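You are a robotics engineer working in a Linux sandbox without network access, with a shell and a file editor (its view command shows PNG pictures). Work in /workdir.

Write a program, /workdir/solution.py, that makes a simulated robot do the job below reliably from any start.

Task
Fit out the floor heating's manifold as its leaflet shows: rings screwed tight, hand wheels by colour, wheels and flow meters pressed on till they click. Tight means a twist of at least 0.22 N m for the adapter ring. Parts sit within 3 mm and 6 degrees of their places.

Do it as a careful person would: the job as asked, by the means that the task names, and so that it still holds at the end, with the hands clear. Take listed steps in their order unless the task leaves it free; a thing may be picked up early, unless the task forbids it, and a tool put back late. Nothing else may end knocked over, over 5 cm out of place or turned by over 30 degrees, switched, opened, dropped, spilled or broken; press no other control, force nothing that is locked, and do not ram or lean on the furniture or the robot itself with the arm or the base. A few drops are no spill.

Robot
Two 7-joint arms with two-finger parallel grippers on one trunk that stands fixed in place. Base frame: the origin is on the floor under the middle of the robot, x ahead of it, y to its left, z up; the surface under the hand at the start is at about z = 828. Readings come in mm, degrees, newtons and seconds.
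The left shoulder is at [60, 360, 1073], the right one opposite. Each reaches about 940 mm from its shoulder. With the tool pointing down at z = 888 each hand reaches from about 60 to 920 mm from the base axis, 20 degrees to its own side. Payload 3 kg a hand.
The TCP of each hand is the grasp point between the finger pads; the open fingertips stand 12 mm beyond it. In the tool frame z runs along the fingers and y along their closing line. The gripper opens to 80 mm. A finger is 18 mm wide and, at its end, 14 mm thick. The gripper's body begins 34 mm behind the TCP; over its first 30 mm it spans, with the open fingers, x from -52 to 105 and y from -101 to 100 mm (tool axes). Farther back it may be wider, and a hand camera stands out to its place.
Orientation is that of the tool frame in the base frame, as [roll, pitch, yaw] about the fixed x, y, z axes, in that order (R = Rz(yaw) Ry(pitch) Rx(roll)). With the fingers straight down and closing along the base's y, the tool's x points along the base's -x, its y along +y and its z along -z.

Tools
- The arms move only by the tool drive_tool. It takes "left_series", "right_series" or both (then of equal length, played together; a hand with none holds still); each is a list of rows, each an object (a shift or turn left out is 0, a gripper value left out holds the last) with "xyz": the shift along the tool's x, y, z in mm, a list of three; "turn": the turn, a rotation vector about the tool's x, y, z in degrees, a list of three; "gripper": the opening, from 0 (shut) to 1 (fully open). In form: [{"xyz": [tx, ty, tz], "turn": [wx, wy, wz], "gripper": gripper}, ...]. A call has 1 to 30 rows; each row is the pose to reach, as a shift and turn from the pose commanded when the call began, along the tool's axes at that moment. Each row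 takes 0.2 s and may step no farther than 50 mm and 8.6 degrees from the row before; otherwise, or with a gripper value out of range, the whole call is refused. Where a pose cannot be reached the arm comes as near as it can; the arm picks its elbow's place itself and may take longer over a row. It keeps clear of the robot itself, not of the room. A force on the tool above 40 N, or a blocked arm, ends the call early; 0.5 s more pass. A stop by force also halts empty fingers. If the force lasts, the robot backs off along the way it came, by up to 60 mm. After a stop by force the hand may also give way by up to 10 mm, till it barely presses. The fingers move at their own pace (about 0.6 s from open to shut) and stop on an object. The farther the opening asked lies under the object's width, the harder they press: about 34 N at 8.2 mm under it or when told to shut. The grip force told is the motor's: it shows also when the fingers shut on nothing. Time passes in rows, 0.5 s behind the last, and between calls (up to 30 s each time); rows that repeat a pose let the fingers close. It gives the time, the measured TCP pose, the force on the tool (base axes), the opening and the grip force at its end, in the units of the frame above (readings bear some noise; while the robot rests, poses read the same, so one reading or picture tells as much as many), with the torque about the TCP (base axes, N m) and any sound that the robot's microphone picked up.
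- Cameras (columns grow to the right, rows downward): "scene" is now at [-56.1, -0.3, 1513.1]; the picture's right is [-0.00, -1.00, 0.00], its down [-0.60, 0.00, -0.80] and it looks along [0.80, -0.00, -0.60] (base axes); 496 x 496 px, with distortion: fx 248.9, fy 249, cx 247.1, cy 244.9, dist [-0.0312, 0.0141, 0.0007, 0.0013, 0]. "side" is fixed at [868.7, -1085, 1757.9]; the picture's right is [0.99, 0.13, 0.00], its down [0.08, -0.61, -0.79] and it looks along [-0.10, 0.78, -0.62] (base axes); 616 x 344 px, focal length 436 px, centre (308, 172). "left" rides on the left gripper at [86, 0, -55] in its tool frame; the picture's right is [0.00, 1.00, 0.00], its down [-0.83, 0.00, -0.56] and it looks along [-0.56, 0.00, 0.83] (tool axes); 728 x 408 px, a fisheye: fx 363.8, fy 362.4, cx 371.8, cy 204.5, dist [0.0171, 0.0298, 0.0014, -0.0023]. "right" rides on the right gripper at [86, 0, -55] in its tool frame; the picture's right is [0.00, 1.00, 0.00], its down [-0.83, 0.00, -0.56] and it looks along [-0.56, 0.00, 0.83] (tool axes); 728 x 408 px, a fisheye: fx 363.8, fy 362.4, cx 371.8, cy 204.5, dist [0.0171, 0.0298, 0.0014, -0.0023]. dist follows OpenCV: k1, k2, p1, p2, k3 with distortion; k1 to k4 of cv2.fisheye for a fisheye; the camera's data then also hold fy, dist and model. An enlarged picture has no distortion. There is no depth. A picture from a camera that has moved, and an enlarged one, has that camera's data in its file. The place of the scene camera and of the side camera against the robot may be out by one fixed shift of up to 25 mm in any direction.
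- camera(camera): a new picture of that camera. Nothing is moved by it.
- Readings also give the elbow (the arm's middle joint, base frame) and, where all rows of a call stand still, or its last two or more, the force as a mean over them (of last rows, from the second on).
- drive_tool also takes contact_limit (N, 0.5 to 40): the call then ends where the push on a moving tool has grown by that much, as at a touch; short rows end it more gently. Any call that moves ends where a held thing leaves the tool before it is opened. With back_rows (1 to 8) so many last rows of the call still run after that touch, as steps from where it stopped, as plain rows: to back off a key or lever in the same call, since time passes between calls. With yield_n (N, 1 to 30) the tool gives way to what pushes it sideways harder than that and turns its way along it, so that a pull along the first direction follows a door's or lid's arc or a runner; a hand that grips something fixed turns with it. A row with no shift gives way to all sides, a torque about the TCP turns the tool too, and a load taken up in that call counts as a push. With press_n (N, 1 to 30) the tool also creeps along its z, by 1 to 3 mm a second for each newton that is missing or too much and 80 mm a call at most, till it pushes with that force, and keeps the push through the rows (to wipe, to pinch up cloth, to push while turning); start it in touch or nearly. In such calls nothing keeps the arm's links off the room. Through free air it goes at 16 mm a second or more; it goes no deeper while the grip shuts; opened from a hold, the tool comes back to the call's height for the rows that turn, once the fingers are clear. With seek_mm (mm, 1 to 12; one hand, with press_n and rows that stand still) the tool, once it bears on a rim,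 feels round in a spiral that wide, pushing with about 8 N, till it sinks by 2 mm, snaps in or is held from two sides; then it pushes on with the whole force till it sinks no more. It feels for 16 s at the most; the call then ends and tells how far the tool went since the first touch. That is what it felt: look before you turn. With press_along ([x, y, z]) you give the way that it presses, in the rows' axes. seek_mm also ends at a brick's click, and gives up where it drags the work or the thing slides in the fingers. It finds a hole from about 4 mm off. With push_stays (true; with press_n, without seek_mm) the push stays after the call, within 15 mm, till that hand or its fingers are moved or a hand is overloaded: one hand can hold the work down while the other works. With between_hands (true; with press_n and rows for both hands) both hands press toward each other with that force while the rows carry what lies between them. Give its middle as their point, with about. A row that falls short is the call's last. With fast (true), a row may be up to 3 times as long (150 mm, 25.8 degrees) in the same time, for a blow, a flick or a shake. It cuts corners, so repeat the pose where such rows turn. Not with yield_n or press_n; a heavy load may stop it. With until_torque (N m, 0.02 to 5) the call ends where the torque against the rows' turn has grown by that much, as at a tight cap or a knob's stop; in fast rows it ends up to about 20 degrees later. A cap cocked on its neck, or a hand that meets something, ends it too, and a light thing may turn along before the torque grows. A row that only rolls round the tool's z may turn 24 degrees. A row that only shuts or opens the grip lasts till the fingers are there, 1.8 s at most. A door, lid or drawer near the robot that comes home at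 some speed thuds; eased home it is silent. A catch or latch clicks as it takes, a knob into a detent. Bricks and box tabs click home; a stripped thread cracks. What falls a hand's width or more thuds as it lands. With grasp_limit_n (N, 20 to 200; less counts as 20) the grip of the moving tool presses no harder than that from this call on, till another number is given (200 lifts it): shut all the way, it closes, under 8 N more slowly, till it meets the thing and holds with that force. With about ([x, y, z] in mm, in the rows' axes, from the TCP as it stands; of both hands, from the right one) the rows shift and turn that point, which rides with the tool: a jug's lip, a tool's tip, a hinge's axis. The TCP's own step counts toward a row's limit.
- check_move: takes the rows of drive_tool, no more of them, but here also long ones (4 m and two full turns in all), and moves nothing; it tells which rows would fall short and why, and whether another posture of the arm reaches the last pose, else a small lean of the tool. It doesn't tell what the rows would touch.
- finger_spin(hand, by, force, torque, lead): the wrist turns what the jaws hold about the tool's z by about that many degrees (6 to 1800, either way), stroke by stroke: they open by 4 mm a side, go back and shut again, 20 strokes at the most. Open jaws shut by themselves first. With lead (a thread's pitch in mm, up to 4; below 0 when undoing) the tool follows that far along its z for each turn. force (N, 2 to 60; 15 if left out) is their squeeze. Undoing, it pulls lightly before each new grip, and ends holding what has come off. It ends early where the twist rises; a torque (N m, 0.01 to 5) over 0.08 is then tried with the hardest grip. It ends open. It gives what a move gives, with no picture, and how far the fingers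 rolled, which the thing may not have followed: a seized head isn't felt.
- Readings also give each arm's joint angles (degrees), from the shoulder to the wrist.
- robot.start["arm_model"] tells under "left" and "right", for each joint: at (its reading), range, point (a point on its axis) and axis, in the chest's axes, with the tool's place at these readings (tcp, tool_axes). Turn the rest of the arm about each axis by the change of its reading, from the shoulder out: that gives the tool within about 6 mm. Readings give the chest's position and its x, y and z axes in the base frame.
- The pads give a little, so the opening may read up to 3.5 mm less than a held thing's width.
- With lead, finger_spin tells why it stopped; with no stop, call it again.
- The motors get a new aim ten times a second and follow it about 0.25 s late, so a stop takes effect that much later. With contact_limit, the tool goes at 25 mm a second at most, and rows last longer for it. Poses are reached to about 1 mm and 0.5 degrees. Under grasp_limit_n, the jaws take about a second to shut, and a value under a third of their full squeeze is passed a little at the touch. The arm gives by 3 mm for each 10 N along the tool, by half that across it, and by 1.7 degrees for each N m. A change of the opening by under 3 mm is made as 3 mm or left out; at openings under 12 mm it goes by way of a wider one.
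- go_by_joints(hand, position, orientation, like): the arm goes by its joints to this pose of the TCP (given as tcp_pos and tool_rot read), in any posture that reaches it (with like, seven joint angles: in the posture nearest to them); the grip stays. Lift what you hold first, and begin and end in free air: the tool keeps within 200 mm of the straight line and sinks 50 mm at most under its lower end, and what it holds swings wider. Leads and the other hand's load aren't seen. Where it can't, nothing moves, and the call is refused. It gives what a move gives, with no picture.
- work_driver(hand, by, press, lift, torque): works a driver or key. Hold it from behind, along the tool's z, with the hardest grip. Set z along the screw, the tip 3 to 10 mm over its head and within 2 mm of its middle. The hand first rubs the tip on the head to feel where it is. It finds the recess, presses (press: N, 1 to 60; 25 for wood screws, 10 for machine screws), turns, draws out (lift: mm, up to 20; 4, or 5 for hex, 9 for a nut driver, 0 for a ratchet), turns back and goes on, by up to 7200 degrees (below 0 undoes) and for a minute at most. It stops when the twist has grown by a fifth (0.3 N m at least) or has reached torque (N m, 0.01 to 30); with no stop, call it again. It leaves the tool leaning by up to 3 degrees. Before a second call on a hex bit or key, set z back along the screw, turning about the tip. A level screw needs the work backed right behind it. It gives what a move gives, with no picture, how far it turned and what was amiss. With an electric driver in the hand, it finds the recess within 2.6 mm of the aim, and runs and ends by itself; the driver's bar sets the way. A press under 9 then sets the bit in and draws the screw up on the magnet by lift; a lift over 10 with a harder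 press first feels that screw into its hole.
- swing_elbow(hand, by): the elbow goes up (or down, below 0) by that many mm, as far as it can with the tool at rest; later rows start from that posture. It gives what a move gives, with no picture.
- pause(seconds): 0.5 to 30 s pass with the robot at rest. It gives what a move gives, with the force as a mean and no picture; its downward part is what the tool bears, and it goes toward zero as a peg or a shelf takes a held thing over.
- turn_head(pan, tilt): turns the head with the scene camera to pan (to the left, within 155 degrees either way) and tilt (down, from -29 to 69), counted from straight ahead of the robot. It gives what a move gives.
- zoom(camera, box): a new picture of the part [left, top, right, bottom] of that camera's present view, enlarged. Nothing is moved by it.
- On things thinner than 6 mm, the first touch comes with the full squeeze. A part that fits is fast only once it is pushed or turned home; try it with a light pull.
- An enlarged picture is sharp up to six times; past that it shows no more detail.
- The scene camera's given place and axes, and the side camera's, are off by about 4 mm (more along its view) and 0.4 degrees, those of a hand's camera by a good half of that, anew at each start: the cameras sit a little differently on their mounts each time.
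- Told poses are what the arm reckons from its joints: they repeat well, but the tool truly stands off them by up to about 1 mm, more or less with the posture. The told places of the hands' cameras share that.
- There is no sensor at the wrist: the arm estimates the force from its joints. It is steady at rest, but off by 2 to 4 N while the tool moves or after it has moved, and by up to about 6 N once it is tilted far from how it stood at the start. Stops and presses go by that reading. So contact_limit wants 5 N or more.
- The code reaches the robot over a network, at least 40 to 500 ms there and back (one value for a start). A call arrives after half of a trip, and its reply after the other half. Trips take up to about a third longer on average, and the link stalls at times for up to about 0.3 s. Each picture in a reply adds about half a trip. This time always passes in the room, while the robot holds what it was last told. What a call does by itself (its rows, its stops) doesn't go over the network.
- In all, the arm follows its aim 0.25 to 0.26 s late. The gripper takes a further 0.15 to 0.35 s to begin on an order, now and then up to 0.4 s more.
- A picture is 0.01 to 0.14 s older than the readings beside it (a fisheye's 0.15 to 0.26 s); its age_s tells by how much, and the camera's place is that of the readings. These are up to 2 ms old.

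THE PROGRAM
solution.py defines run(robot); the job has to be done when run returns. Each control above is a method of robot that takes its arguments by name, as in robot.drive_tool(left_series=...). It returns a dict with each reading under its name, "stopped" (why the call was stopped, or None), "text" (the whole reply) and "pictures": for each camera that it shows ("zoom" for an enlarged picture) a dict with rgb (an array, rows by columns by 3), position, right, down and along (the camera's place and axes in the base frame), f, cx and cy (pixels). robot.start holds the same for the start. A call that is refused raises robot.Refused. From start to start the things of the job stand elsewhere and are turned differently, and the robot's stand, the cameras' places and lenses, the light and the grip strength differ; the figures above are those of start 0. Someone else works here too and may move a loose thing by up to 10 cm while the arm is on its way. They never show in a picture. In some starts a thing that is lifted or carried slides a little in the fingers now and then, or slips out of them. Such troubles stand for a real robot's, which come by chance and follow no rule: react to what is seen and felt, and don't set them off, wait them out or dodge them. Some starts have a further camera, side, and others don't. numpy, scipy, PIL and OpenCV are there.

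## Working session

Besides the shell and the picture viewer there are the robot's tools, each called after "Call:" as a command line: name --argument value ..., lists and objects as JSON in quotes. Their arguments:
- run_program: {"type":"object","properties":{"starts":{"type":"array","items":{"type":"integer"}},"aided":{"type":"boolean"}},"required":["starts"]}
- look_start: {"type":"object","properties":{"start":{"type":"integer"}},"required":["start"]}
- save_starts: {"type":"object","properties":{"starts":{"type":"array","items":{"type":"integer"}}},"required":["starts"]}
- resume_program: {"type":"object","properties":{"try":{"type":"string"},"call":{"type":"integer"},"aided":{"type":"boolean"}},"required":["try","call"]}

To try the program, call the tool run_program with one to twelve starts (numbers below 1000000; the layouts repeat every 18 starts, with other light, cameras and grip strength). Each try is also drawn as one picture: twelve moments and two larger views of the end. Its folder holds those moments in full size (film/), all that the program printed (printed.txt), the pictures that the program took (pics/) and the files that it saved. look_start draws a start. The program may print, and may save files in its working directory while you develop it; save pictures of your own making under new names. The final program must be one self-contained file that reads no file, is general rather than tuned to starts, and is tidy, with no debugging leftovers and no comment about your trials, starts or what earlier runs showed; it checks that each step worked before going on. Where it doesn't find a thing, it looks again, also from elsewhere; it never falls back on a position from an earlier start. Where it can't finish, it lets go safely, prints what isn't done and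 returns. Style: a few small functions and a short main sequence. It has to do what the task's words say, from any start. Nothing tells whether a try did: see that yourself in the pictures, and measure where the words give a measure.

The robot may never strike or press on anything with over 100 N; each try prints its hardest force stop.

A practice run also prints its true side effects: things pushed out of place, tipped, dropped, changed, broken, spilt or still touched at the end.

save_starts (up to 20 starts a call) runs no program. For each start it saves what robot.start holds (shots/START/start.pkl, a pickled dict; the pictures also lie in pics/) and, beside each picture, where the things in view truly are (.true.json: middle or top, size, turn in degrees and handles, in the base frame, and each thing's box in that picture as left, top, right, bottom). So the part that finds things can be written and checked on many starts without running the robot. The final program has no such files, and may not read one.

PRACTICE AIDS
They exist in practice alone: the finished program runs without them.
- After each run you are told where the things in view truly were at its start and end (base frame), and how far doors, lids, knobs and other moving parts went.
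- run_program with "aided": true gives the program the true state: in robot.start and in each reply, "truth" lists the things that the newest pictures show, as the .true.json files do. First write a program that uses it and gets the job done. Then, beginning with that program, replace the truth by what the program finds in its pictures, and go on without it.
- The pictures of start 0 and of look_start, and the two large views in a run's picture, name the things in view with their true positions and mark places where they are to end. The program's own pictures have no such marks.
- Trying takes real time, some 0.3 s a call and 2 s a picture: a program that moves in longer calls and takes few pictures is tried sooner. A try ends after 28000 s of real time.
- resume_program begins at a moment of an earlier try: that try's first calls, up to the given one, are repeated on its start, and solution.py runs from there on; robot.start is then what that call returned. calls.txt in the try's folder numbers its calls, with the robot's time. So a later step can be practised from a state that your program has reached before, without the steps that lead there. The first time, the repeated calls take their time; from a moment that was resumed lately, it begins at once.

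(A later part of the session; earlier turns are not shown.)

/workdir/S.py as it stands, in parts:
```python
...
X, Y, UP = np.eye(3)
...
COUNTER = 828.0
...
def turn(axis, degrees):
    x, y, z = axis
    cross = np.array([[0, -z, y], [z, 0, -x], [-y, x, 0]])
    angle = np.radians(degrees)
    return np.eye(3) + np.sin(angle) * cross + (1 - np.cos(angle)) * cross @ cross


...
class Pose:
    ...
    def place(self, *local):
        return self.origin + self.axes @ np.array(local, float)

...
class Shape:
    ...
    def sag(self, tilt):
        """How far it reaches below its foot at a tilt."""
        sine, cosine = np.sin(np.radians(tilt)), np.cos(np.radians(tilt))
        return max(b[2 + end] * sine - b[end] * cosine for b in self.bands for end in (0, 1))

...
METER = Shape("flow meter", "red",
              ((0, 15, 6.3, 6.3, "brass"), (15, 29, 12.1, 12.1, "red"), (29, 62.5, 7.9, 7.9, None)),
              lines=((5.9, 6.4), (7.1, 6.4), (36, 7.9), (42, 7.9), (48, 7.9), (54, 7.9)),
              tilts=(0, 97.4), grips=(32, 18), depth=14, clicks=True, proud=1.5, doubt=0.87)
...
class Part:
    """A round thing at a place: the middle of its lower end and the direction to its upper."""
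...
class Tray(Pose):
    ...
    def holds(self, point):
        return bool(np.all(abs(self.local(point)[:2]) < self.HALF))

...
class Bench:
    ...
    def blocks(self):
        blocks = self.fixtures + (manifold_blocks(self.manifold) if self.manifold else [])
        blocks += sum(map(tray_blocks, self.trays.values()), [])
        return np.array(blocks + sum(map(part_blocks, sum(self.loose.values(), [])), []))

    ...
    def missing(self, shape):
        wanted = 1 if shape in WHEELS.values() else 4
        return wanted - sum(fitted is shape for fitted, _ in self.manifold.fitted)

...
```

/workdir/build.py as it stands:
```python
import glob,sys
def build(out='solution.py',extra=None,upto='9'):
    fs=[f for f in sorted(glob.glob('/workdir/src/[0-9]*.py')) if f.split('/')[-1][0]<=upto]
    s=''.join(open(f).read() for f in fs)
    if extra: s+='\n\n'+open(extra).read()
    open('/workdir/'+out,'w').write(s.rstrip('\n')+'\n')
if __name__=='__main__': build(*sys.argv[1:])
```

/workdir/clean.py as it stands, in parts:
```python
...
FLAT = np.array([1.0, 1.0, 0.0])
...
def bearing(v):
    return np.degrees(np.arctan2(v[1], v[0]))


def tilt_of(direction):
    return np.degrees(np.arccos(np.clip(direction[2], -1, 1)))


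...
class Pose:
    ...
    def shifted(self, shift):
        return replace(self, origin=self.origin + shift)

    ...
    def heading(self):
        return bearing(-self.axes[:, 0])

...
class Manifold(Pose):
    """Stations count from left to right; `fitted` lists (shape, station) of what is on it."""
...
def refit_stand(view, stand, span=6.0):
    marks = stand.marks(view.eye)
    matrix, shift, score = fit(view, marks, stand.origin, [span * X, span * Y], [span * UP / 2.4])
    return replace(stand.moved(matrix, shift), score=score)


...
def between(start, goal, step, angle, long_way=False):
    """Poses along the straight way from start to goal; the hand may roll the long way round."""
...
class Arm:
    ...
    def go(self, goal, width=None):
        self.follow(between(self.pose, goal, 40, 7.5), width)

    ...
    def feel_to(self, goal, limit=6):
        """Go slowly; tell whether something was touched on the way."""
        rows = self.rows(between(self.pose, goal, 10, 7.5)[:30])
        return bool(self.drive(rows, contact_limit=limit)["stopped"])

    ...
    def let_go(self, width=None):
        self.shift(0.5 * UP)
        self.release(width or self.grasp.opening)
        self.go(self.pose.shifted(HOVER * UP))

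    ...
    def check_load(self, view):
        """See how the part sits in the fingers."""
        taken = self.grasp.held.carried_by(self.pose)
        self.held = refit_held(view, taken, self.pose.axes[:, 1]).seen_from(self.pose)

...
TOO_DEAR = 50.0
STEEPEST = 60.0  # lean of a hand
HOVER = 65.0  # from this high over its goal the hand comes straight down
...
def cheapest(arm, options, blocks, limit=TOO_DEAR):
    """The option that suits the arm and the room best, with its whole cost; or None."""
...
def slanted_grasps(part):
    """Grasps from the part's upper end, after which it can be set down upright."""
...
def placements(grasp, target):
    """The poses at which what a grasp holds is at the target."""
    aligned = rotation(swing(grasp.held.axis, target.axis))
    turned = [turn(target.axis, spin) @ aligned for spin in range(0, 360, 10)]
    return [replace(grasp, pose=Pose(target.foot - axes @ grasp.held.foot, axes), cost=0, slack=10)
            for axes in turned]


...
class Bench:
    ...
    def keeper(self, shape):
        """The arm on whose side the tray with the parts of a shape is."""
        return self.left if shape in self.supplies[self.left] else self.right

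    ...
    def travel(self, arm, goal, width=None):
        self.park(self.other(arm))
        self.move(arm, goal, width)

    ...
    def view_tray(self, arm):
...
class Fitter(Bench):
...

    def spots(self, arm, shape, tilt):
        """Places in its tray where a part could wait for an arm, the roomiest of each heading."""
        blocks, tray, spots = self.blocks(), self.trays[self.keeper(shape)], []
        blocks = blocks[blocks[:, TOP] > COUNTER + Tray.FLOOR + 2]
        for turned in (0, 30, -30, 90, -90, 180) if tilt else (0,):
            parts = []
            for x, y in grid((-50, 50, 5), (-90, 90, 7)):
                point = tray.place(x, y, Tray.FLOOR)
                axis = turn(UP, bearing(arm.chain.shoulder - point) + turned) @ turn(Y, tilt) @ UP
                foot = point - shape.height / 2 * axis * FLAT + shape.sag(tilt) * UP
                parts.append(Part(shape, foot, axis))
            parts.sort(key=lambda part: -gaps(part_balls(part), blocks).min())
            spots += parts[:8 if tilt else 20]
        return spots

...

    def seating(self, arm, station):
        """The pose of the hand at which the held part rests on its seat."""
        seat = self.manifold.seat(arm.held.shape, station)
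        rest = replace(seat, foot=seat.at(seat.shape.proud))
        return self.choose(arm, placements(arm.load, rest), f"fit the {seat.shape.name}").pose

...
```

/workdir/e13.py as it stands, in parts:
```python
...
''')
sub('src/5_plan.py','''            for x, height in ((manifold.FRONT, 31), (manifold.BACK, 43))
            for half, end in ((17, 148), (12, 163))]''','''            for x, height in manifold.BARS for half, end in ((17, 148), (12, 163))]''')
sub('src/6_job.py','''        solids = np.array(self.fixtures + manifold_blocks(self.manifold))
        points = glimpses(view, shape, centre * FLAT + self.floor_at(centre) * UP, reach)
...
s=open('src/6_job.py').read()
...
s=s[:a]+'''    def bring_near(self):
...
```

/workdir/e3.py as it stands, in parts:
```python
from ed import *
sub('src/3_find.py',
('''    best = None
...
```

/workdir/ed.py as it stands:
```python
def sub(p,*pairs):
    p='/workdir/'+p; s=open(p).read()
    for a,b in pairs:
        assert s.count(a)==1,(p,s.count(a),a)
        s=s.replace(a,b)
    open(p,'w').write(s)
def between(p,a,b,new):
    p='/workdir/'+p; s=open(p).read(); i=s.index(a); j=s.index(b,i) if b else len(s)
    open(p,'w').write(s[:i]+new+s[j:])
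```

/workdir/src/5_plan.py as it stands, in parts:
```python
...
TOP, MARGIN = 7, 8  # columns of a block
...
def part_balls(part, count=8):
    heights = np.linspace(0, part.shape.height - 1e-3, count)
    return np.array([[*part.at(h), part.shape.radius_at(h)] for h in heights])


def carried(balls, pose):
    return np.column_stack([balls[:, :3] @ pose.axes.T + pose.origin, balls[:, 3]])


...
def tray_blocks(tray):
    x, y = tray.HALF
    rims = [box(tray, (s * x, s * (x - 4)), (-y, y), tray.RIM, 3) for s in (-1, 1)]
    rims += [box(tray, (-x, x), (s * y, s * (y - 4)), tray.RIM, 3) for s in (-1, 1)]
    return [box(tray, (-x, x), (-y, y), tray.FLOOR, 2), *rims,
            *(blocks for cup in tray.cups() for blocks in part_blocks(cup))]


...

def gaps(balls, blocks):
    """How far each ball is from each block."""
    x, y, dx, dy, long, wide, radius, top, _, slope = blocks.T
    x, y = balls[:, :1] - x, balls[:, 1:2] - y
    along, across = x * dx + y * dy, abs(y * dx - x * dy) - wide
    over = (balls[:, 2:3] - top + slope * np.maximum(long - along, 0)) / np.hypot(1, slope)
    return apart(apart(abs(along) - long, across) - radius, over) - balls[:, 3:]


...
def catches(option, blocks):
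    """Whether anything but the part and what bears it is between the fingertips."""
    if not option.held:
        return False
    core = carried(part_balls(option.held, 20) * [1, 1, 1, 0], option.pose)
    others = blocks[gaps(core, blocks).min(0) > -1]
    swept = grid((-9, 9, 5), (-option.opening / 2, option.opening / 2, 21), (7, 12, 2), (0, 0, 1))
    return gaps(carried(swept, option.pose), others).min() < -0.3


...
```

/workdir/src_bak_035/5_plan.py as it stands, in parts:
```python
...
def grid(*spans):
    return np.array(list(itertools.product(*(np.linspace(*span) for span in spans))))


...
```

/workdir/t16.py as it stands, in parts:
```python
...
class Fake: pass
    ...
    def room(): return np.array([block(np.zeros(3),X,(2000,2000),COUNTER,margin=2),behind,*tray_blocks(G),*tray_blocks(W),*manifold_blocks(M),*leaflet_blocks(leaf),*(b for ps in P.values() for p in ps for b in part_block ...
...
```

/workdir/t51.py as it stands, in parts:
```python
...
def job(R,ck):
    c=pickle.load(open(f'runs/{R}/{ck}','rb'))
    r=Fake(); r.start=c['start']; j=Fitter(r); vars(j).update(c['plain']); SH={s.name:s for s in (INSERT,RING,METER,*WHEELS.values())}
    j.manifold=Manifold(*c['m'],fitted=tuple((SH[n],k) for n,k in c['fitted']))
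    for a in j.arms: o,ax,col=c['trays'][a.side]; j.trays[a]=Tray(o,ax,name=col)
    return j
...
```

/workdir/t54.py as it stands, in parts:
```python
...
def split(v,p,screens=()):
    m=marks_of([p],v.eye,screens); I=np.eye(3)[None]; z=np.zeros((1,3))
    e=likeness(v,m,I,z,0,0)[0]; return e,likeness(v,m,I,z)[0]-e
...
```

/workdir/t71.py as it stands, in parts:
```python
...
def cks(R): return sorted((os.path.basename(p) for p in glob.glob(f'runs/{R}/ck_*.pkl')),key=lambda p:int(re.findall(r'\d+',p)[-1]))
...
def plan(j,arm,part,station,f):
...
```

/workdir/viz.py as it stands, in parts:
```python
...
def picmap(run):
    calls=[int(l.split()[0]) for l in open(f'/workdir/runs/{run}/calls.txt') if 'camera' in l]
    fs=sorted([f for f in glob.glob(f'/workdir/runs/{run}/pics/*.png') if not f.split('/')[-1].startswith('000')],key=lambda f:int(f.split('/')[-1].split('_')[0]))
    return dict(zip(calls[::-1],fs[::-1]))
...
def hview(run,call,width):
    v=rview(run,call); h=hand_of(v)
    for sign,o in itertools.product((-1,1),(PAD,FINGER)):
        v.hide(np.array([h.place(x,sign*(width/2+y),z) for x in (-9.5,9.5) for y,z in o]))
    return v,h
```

View /workdir/pics/z.png

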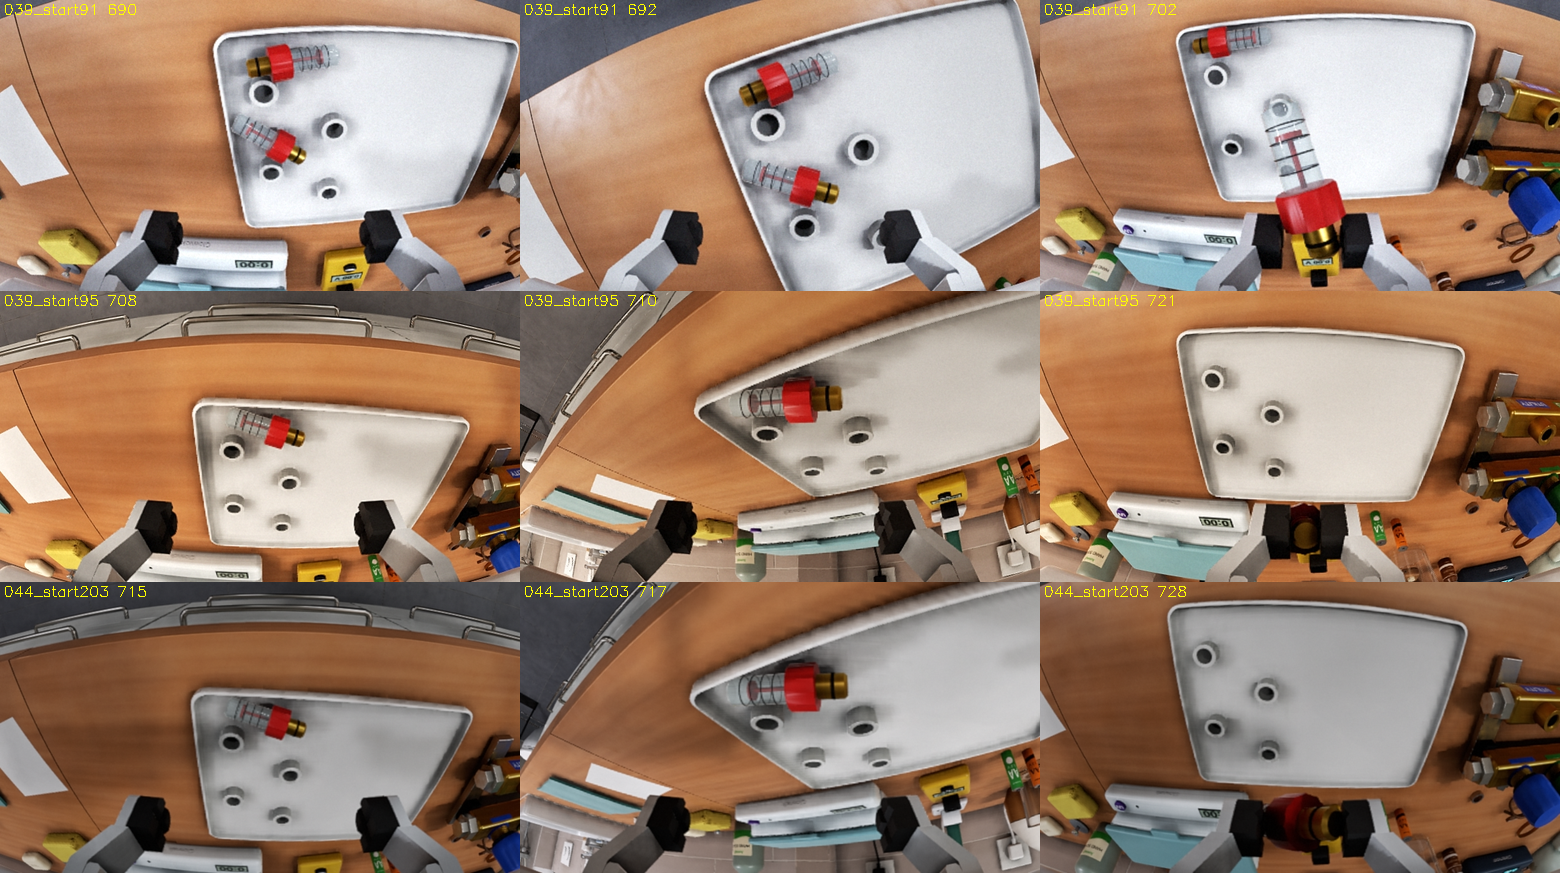

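```bash
cd /workdir && cp -r src src_bak_050 && python3 - <<'E'
from ed import *
sub('src/5_plan.py',
('''    """Whether anything but the part and what bears it is between the fingertips."""''',
 '''    """Whether the closing fingertips may catch on anything but the part and what bears it."""'''),
('''    others = blocks[gaps(core, blocks).min(0) > -1]
''','''    others = raised(blocks[gaps(core, blocks).min(0) > -1])
'''),
('''    return gaps(carried(swept, option.pose), others).min() < -0.3
''','''    return bool(np.any(gaps(carried(swept, option.pose), others) < 1.2))
'''),
('''def gaps(balls, blocks):''','''def raised(blocks):
    """The blocks without the counter and the floors of the trays."""
    return blocks[blocks[:, TOP] > COUNTER + Tray.FLOOR + 2]


def gaps(balls, blocks):'''))
E
grep -n "def catches" -A10 src/5_plan.py
cat > t90.py <<'E'
from t71 import *
new=M.catches
def old(option, blocks):
    if not option.held: return False
    core = carried(part_balls(option.held, 20) * [1, 1, 1, 0], option.pose)
    others = blocks[gaps(core, blocks).min(0) > -1]
    swept = grid((-9, 9, 5), (-option.opening / 2, option.opening / 2, 21), (7, 12, 2), (0, 0, 1))
    return gaps(carried(swept, option.pose), others).min() < -0.3
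import t71; t71.new=new
seen=set()
for d in sorted(glob.glob('runs/04[04]_start*')+glob.glob('runs/039_start*')+glob.glob('runs/050_start*')):
    R=d[5:]; n=int(R.split('start')[1])%18
    L=open(d+'/log.txt').read().split('\n')
    for i,l in enumerate(L):
        if 'survey' in l and 'flo' in l and 'pick' in L[i+1]:
            for x,y in re.findall(r'flo\[ *(-?\d+)\. +(-?\d+)\.\]t97',l):
                x,y=int(x),int(y); b=None
                for k in L[max(0,i-6):i]:
                    for mx,my,bb in re.findall(r'flo\[ *(-?\d+)\. +(-?\d+)\.\]t97b(-?\d+)',k):
                        a=np.radians(int(bb))
                        if np.hypot(int(mx)-31*np.cos(a)-x,int(my)-31*np.sin(a)-y)<3: b=int(bb)
                if b is None or any(s[0]==n and np.hypot(s[1]-x,s[2]-y)<6 for s in seen): continue
                seen.add((n,x,y))
                call=int(l[1:5]); ck=[c for c in cks(R) if int(re.findall(r'\d+',c)[0])<call][-1]
                j=job(R,ck); arm=j.right
                if j.missing(METER)==0 or not j.trays[arm].holds(np.array([x,y,832.])): continue
                p=Part(METER,np.array([x,y,832+METER.sag(97.4)]),turn(UP,b)@turn(Y,97.4)@UP)
                if gaps(part_balls(p,30),raised(np.array(tray_blocks(j.trays[arm])))).min()>15: continue
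                k=4-j.missing(METER)
                A,B=plan(j,arm,p,k,old),plan(j,arm,p,k,new)
                same=A and B and np.allclose(A['pose'].place(9,9,9),B['pose'].place(9,9,9)) and A['cost']==B['cost']
                f=lambda d: d and f"{d['kind']} c{d['cost']} caught{int(d['caught'])} z{d['z']} span{d['span']:.0f} lean{d['lean']}"
                print(n,R,x,y,b,f(A),'' if same else '-> '+str(f(B)),flush=True)
E
timeout 550 python3 t90.py
```

```text
146:def catches(option, blocks):
147-    """Whether the closing fingertips may catch on anything but the part and what bears it."""
148-    if not option.held:
149-        return False
150-    core = carried(part_balls(option.held, 20) * [1, 1, 1, 0], option.pose)
151-    others = raised(blocks[gaps(core, blocks).min(0) > -1])
152-    swept = grid((-9, 9, 5), (-option.opening / 2, option.opening / 2, 21), (7, 12, 2), (0, 0, 1))
153-    return bool(np.any(gaps(carried(swept, option.pose), others) < 1.2))
154-
155-
156-def cheapest(arm, options, blocks, limit=TOO_DEAR):
0 039_start90 669 -421 111 pinch c4.1 caught0 z848.7 span29 lean0 
0 039_start90 566 -429 76 pinch c5.8 caught1 z852.5 span24 lean0 -> pinch c6.2 caught0 z853.8 span64 lean25
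0 039_start90 736 -428 -110 pinch c9.8 caught1 z853.7 span64 lean0 -> pinch c10.3 caught0 z854.9 span64 lean0
0 039_start90 695 -408 127 pinch c1.4 caught0 z848.7 span24 lean0 
1 039_start91 636 -408 99 pinch c10.2 caught1 z854.9 span64 lean0 -> pinch c11.1 caught0 z857.5 span64 lean25
1 039_start91 711 -327 14 pinch c2.5 caught0 z851.3 span24 lean25 
1 039_start91 711 -366 -119 pinch c6.8 caught1 z855.0 span64 lean25 -> pinch c7.2 caught0 z850.1 span27 lean25
1 039_start91 619 -389 94 pinch c5.8 caught0 z852.6 span64 lean25 
1 039_start91 653 -233 -141 grasp c9.3 caught0 z849.6 span24 lean46 
3 039_start93 738 -432 77 pinch c3.3 caught0 z846.3 span64 lean0 
3 039_start93 632 -377 -147 grasp c9.3 caught0 z849.5 span24 lean52 
5 039_start95 593 -284 -107 pinch c5.7 caught0 z847.5 span64 lean0 
5 039_start95 675 -316 -143 grasp c8.5 caught0 z850.3 span16 lean46 
10 040_start100 784 -434 -75 pinch c3.5 caught0 z847.5 span64 lean0 
10 040_start100 681 -349 -83 grasp c7.1 caught0 z850.1 span16 lean52 
11 040_start101 655 -419 -152 grasp c7.4 caught0 z850.1 span16 lean52 
12 040_start102 848 -444 93 pinch c7.0 caught0 z850.1 span64 lean25 
14 040_start104 854 -404 -165 pinch c2.8 caught0 z848.7 span27 lean0 
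14 040_start104 742 -448 -168 grasp c8.5 caught0 z850.1 span16 lean52 
14 040_start104 855 -490 -161 pinch c8.3 caught0 z853.0 span25 lean14 
15 040_start105 644 -523 100 pinch c10.2 caught0 z854.9 span64 lean0 
15 040_start105 806 -501 -173 pinch c7.0 caught1 z855.1 span27 lean25 -> pinch c8.2 caught0 z853.0 span25 lean14
15 040_start105 619 -460 62 pinch c4.2 caught1 z855.0 span24 lean25 -> pinch c5.4 caught0 z847.6 span50 lean0
15 040_start105 811 -497 -172 grasp c15.5 caught1 z850.1 span16 lean52 -> pinch c8.2 caught0 z853.0 span25 lean14
16 040_start106 807 -295 -76 pinch c3.5 caught0 z846.3 span64 lean0 
17 040_start107 590 -301 -31 pinch c0.5 caught0 z847.5 span24 lean0 
17 040_start107 736 -327 81 pinch c4.1 caught1 z850.1 span64 lean25 -> pinch c6.2 caught0 z850.2 span64 lean25
2 040_start92 835 -471 70 pinch c3.4 caught0 z847.5 span64 lean0 
4 040_start94 685 -354 8 pinch c9.8 caught1 z855.1 span27 lean25 -> pinch c12.1 caught0 z857.5 span64 lean25
4 040_start94 751 -272 -97 pinch c5.5 caught0 z852.6 span64 lean25 
4 040_start94 670 -333 145 pinch c1.3 caught0 z848.7 span24 lean0 
4 040_start94 570 -306 60 pinch c4.1 caught1 z855.0 span24 lean25 -> pinch c5.3 caught0 z847.6 span50 lean0
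6 040_start96 803 -307 -130 grasp c9.2 caught0 z849.6 span24 lean46 
6 040_start96 677 -319 74 pinch c4.0 caught0 z848.7 span27 lean0 
8 040_start98 775 -310 -129 grasp c10.6 caught0 z850.1 span16 lean52 
8 040_start98 690 -281 101 pinch c3.3 caught0 z847.5 span64 lean0 
8 040_start98 847 -376 120 pinch c8.5 caught0 z846.4 span25 lean0 
9 040_start99 669 -421 -84 pinch c3.3 caught0 z847.5 span64 lean0 
9 040_start99 796 -400 -84 pinch c5.4 caught0 z852.6 span64 lean25 
9 040_start99 754 -460 -169 pinch c4.7 caught0 z849.9 span23 lean0 
3 044_start201 635 -383 -150 grasp c7.3 caught0 z850.1 span16 lean52 
4 044_start202 619 -320 83 pinch c2.3 caught0 z851.3 span24 lean25 
7 044_start205 524 -457 89 grasp c15.4 caught1 z850.3 span16 lean46 -> pinch c10.2 caught0 z854.9 span64 lean0
13 044_start211 682 -255 51 pinch c3.5 caught1 z847.5 span64 lean0 -> pinch c4.0 caught0 z848.7 span29 lean0
15 050_start303 634 -527 94 pinch c7.5 caught1 z855.0 span27 lean50 -> pinch c10.3 caught0 z857.5 span24 lean25
15 050_start303 655 -353 -111 grasp c9.1 caught0 z849.6 span24 lean46 
1 050_start307 633 -371 83 grasp c11.1 caught0 z850.1 span16 lean52 
3 050_start309 744 -434 82 pinch c3.3 caught0 z847.5 span64 lean0 
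```

```bash
cd /workdir && python3 - <<'E'
from ed import *
between('src/6_job.py','    def spots(self','    def seating(','''    def spots(self, arm, shape, tilt, most):
        """Places in its tray where a part could wait for an arm, the roomiest of each heading."""
        blocks, tray, spots = raised(self.blocks()), self.trays[self.keeper(shape)], []
        for turned in (0, 30, -30, 90, -90, 180) if tilt else (0,):
            parts = []
            for x, y in grid((-50, 50, 5), (-90, 90, 7)):
                point = tray.place(x, y, Tray.FLOOR)
                axis = turn(UP, bearing(arm.chain.shoulder - point) + turned) @ turn(Y, tilt) @ UP
                foot = point - shape.height / 2 * axis * FLAT + shape.sag(tilt) * UP
                parts.append(Part(shape, foot, axis))
            parts.sort(key=lambda part: -gaps(part_balls(part), blocks).min())
            spots += parts[:most]
        return spots

    def lay_down(self, arm, taker):
        """Put the held part where it is easy for the taker to pick up, or else where it was.

        One that has swivelled between the fingers may stick out anywhere, so it gets most room.
        """
        shape, swivelled = arm.held.shape, abs(arm.width - arm.grasp.span) > 5
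        arm.check_load(self.view_tray(arm))
        blocks, options = self.blocks(), []
        for tilt in np.minimum(shape.tilts, self.TOPPLING):
            if abs(tilt_of(-arm.held.axis) - tilt) < STEEPEST:
                for spot in self.spots(taker, shape, tilt, 2 if swivelled else 8 if tilt else 20):
                    later = cheapest(taker, slanted_grasps(spot), blocks, TOO_DEAR / 2)
                    dear = later.cost if later else TOO_DEAR / 2
                    options += [replace(way, cost=dear) for way in placements(arm.load, spot)]
        pose = arm.aim = (cheapest(arm, options, blocks) or arm.grasp).pose
        self.travel(arm, pose.shifted(HOVER * UP))
        arm.go(pose.shifted((45 if swivelled else 15) * UP))
        arm.feel_to(pose.shifted(-2 * UP), 5)
        arm.let_go()

''')
E
python3 build.py clean.py; python3 lint.py; sed -n 665p clean.py
cat > t91.py <<'E'
from t71 import *
# can the tray still be made out with a part in the fingers?
out=[]
for d in sorted(glob.glob('runs/050_start*')+glob.glob('runs/044_start*')):
    R=d[5:]; L=open(d+'/log.txt').read().split('\n'); m=picmap(R)
    for i,l in enumerate(L[:-1]):
        if ' lay_down ' in l and 'see/held' in L[i+1]:
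            call=int(L[i+1][1:5]); side=l.split()[-2]
            if call not in m: continue
            ck=[c for c in cks(R) if int(re.findall(r'\d+',c)[0])<call][-1]
            j=job(R,ck); T=j.trays[getattr(j,side)]
            v,h=hview(R,call,30); s=refit_stand(v,T,9)
            out.append((round(s.score,2),R[4:],call,round(float(np.linalg.norm(s.origin-T.origin)),1)))
print(len(out)); print(sorted(out)[:12]); print(sorted(out,key=lambda o:-o[3])[:8])
E
timeout 500 python3 t91.py
```

```text
unused ['__init__', 'run'] Lost 0
long colour_spots 25
long pinches 24
1690 [(665, 101)]
    labels = np.array([[manifold.place(Manifold.BACK - 16, across + y, 48.5) for y in range(-15, 16)]
76
[(np.float64(0.55), 'start307', 874, 14.3), (np.float64(0.61), 'start307', 835, 11.4), (np.float64(1.48), 'start300', 1101, 0.3), (np.float64(1.5), 'start300', 956, 0.2), (np.float64(1.5), 'start300', 1167, 0.1), (np.float64(1.52), 'start300', 1026, 0.3), (np.float64(1.59), 'start300', 607, 0.3), (np.float64(1.59), 'start300', 675, 0.2), (np.float64(1.6), 'start300', 743, 0.2), (np.float64(1.6), 'start300', 1292, 0.2), (np.float64(1.63), 'start300', 1224, 0.3), (np.float64(1.65), 'start300', 820, 0.1)]
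[(np.float64(0.55), 'start307', 874, 14.3), (np.float64(2.36), 'start203', 728, 13.6), (np.float64(0.61), 'start307', 835, 11.4), (np.float64(2.19), 'start205', 698, 9.2), (np.float64(2.26), 'start205', 723, 9.1), (np.float64(1.96), 'start204', 142, 6.3), (np.float64(2.16), 'start303', 818, 4.6), (np.float64(2.41), 'start301', 752, 4.5)]
```

```bash
cd /workdir && python3 - <<'E'
from ed import *
sub('src/3_find.py',('''    labels = np.array([[manifold.place(Manifold.BACK - 16, across + y, 48.5) for y in range(-15, 16)]
                       for across in Manifold.ACROSS])
''','''    labels = np.array([[manifold.place(Manifold.BACK - 16, middle + y, 48.5)
                        for y in range(-15, 16)] for middle in Manifold.ACROSS])
'''))
E
python3 build.py clean.py; python3 lint.py; echo '{}' > opt.json; python3 build.py solution.py log.py; python3 -c "import ast;ast.parse(open('/workdir/solution.py').read())"
```

```text
unused ['__init__', 'run'] Lost 0
long colour_spots 25
long pinches 24
1690 []
```

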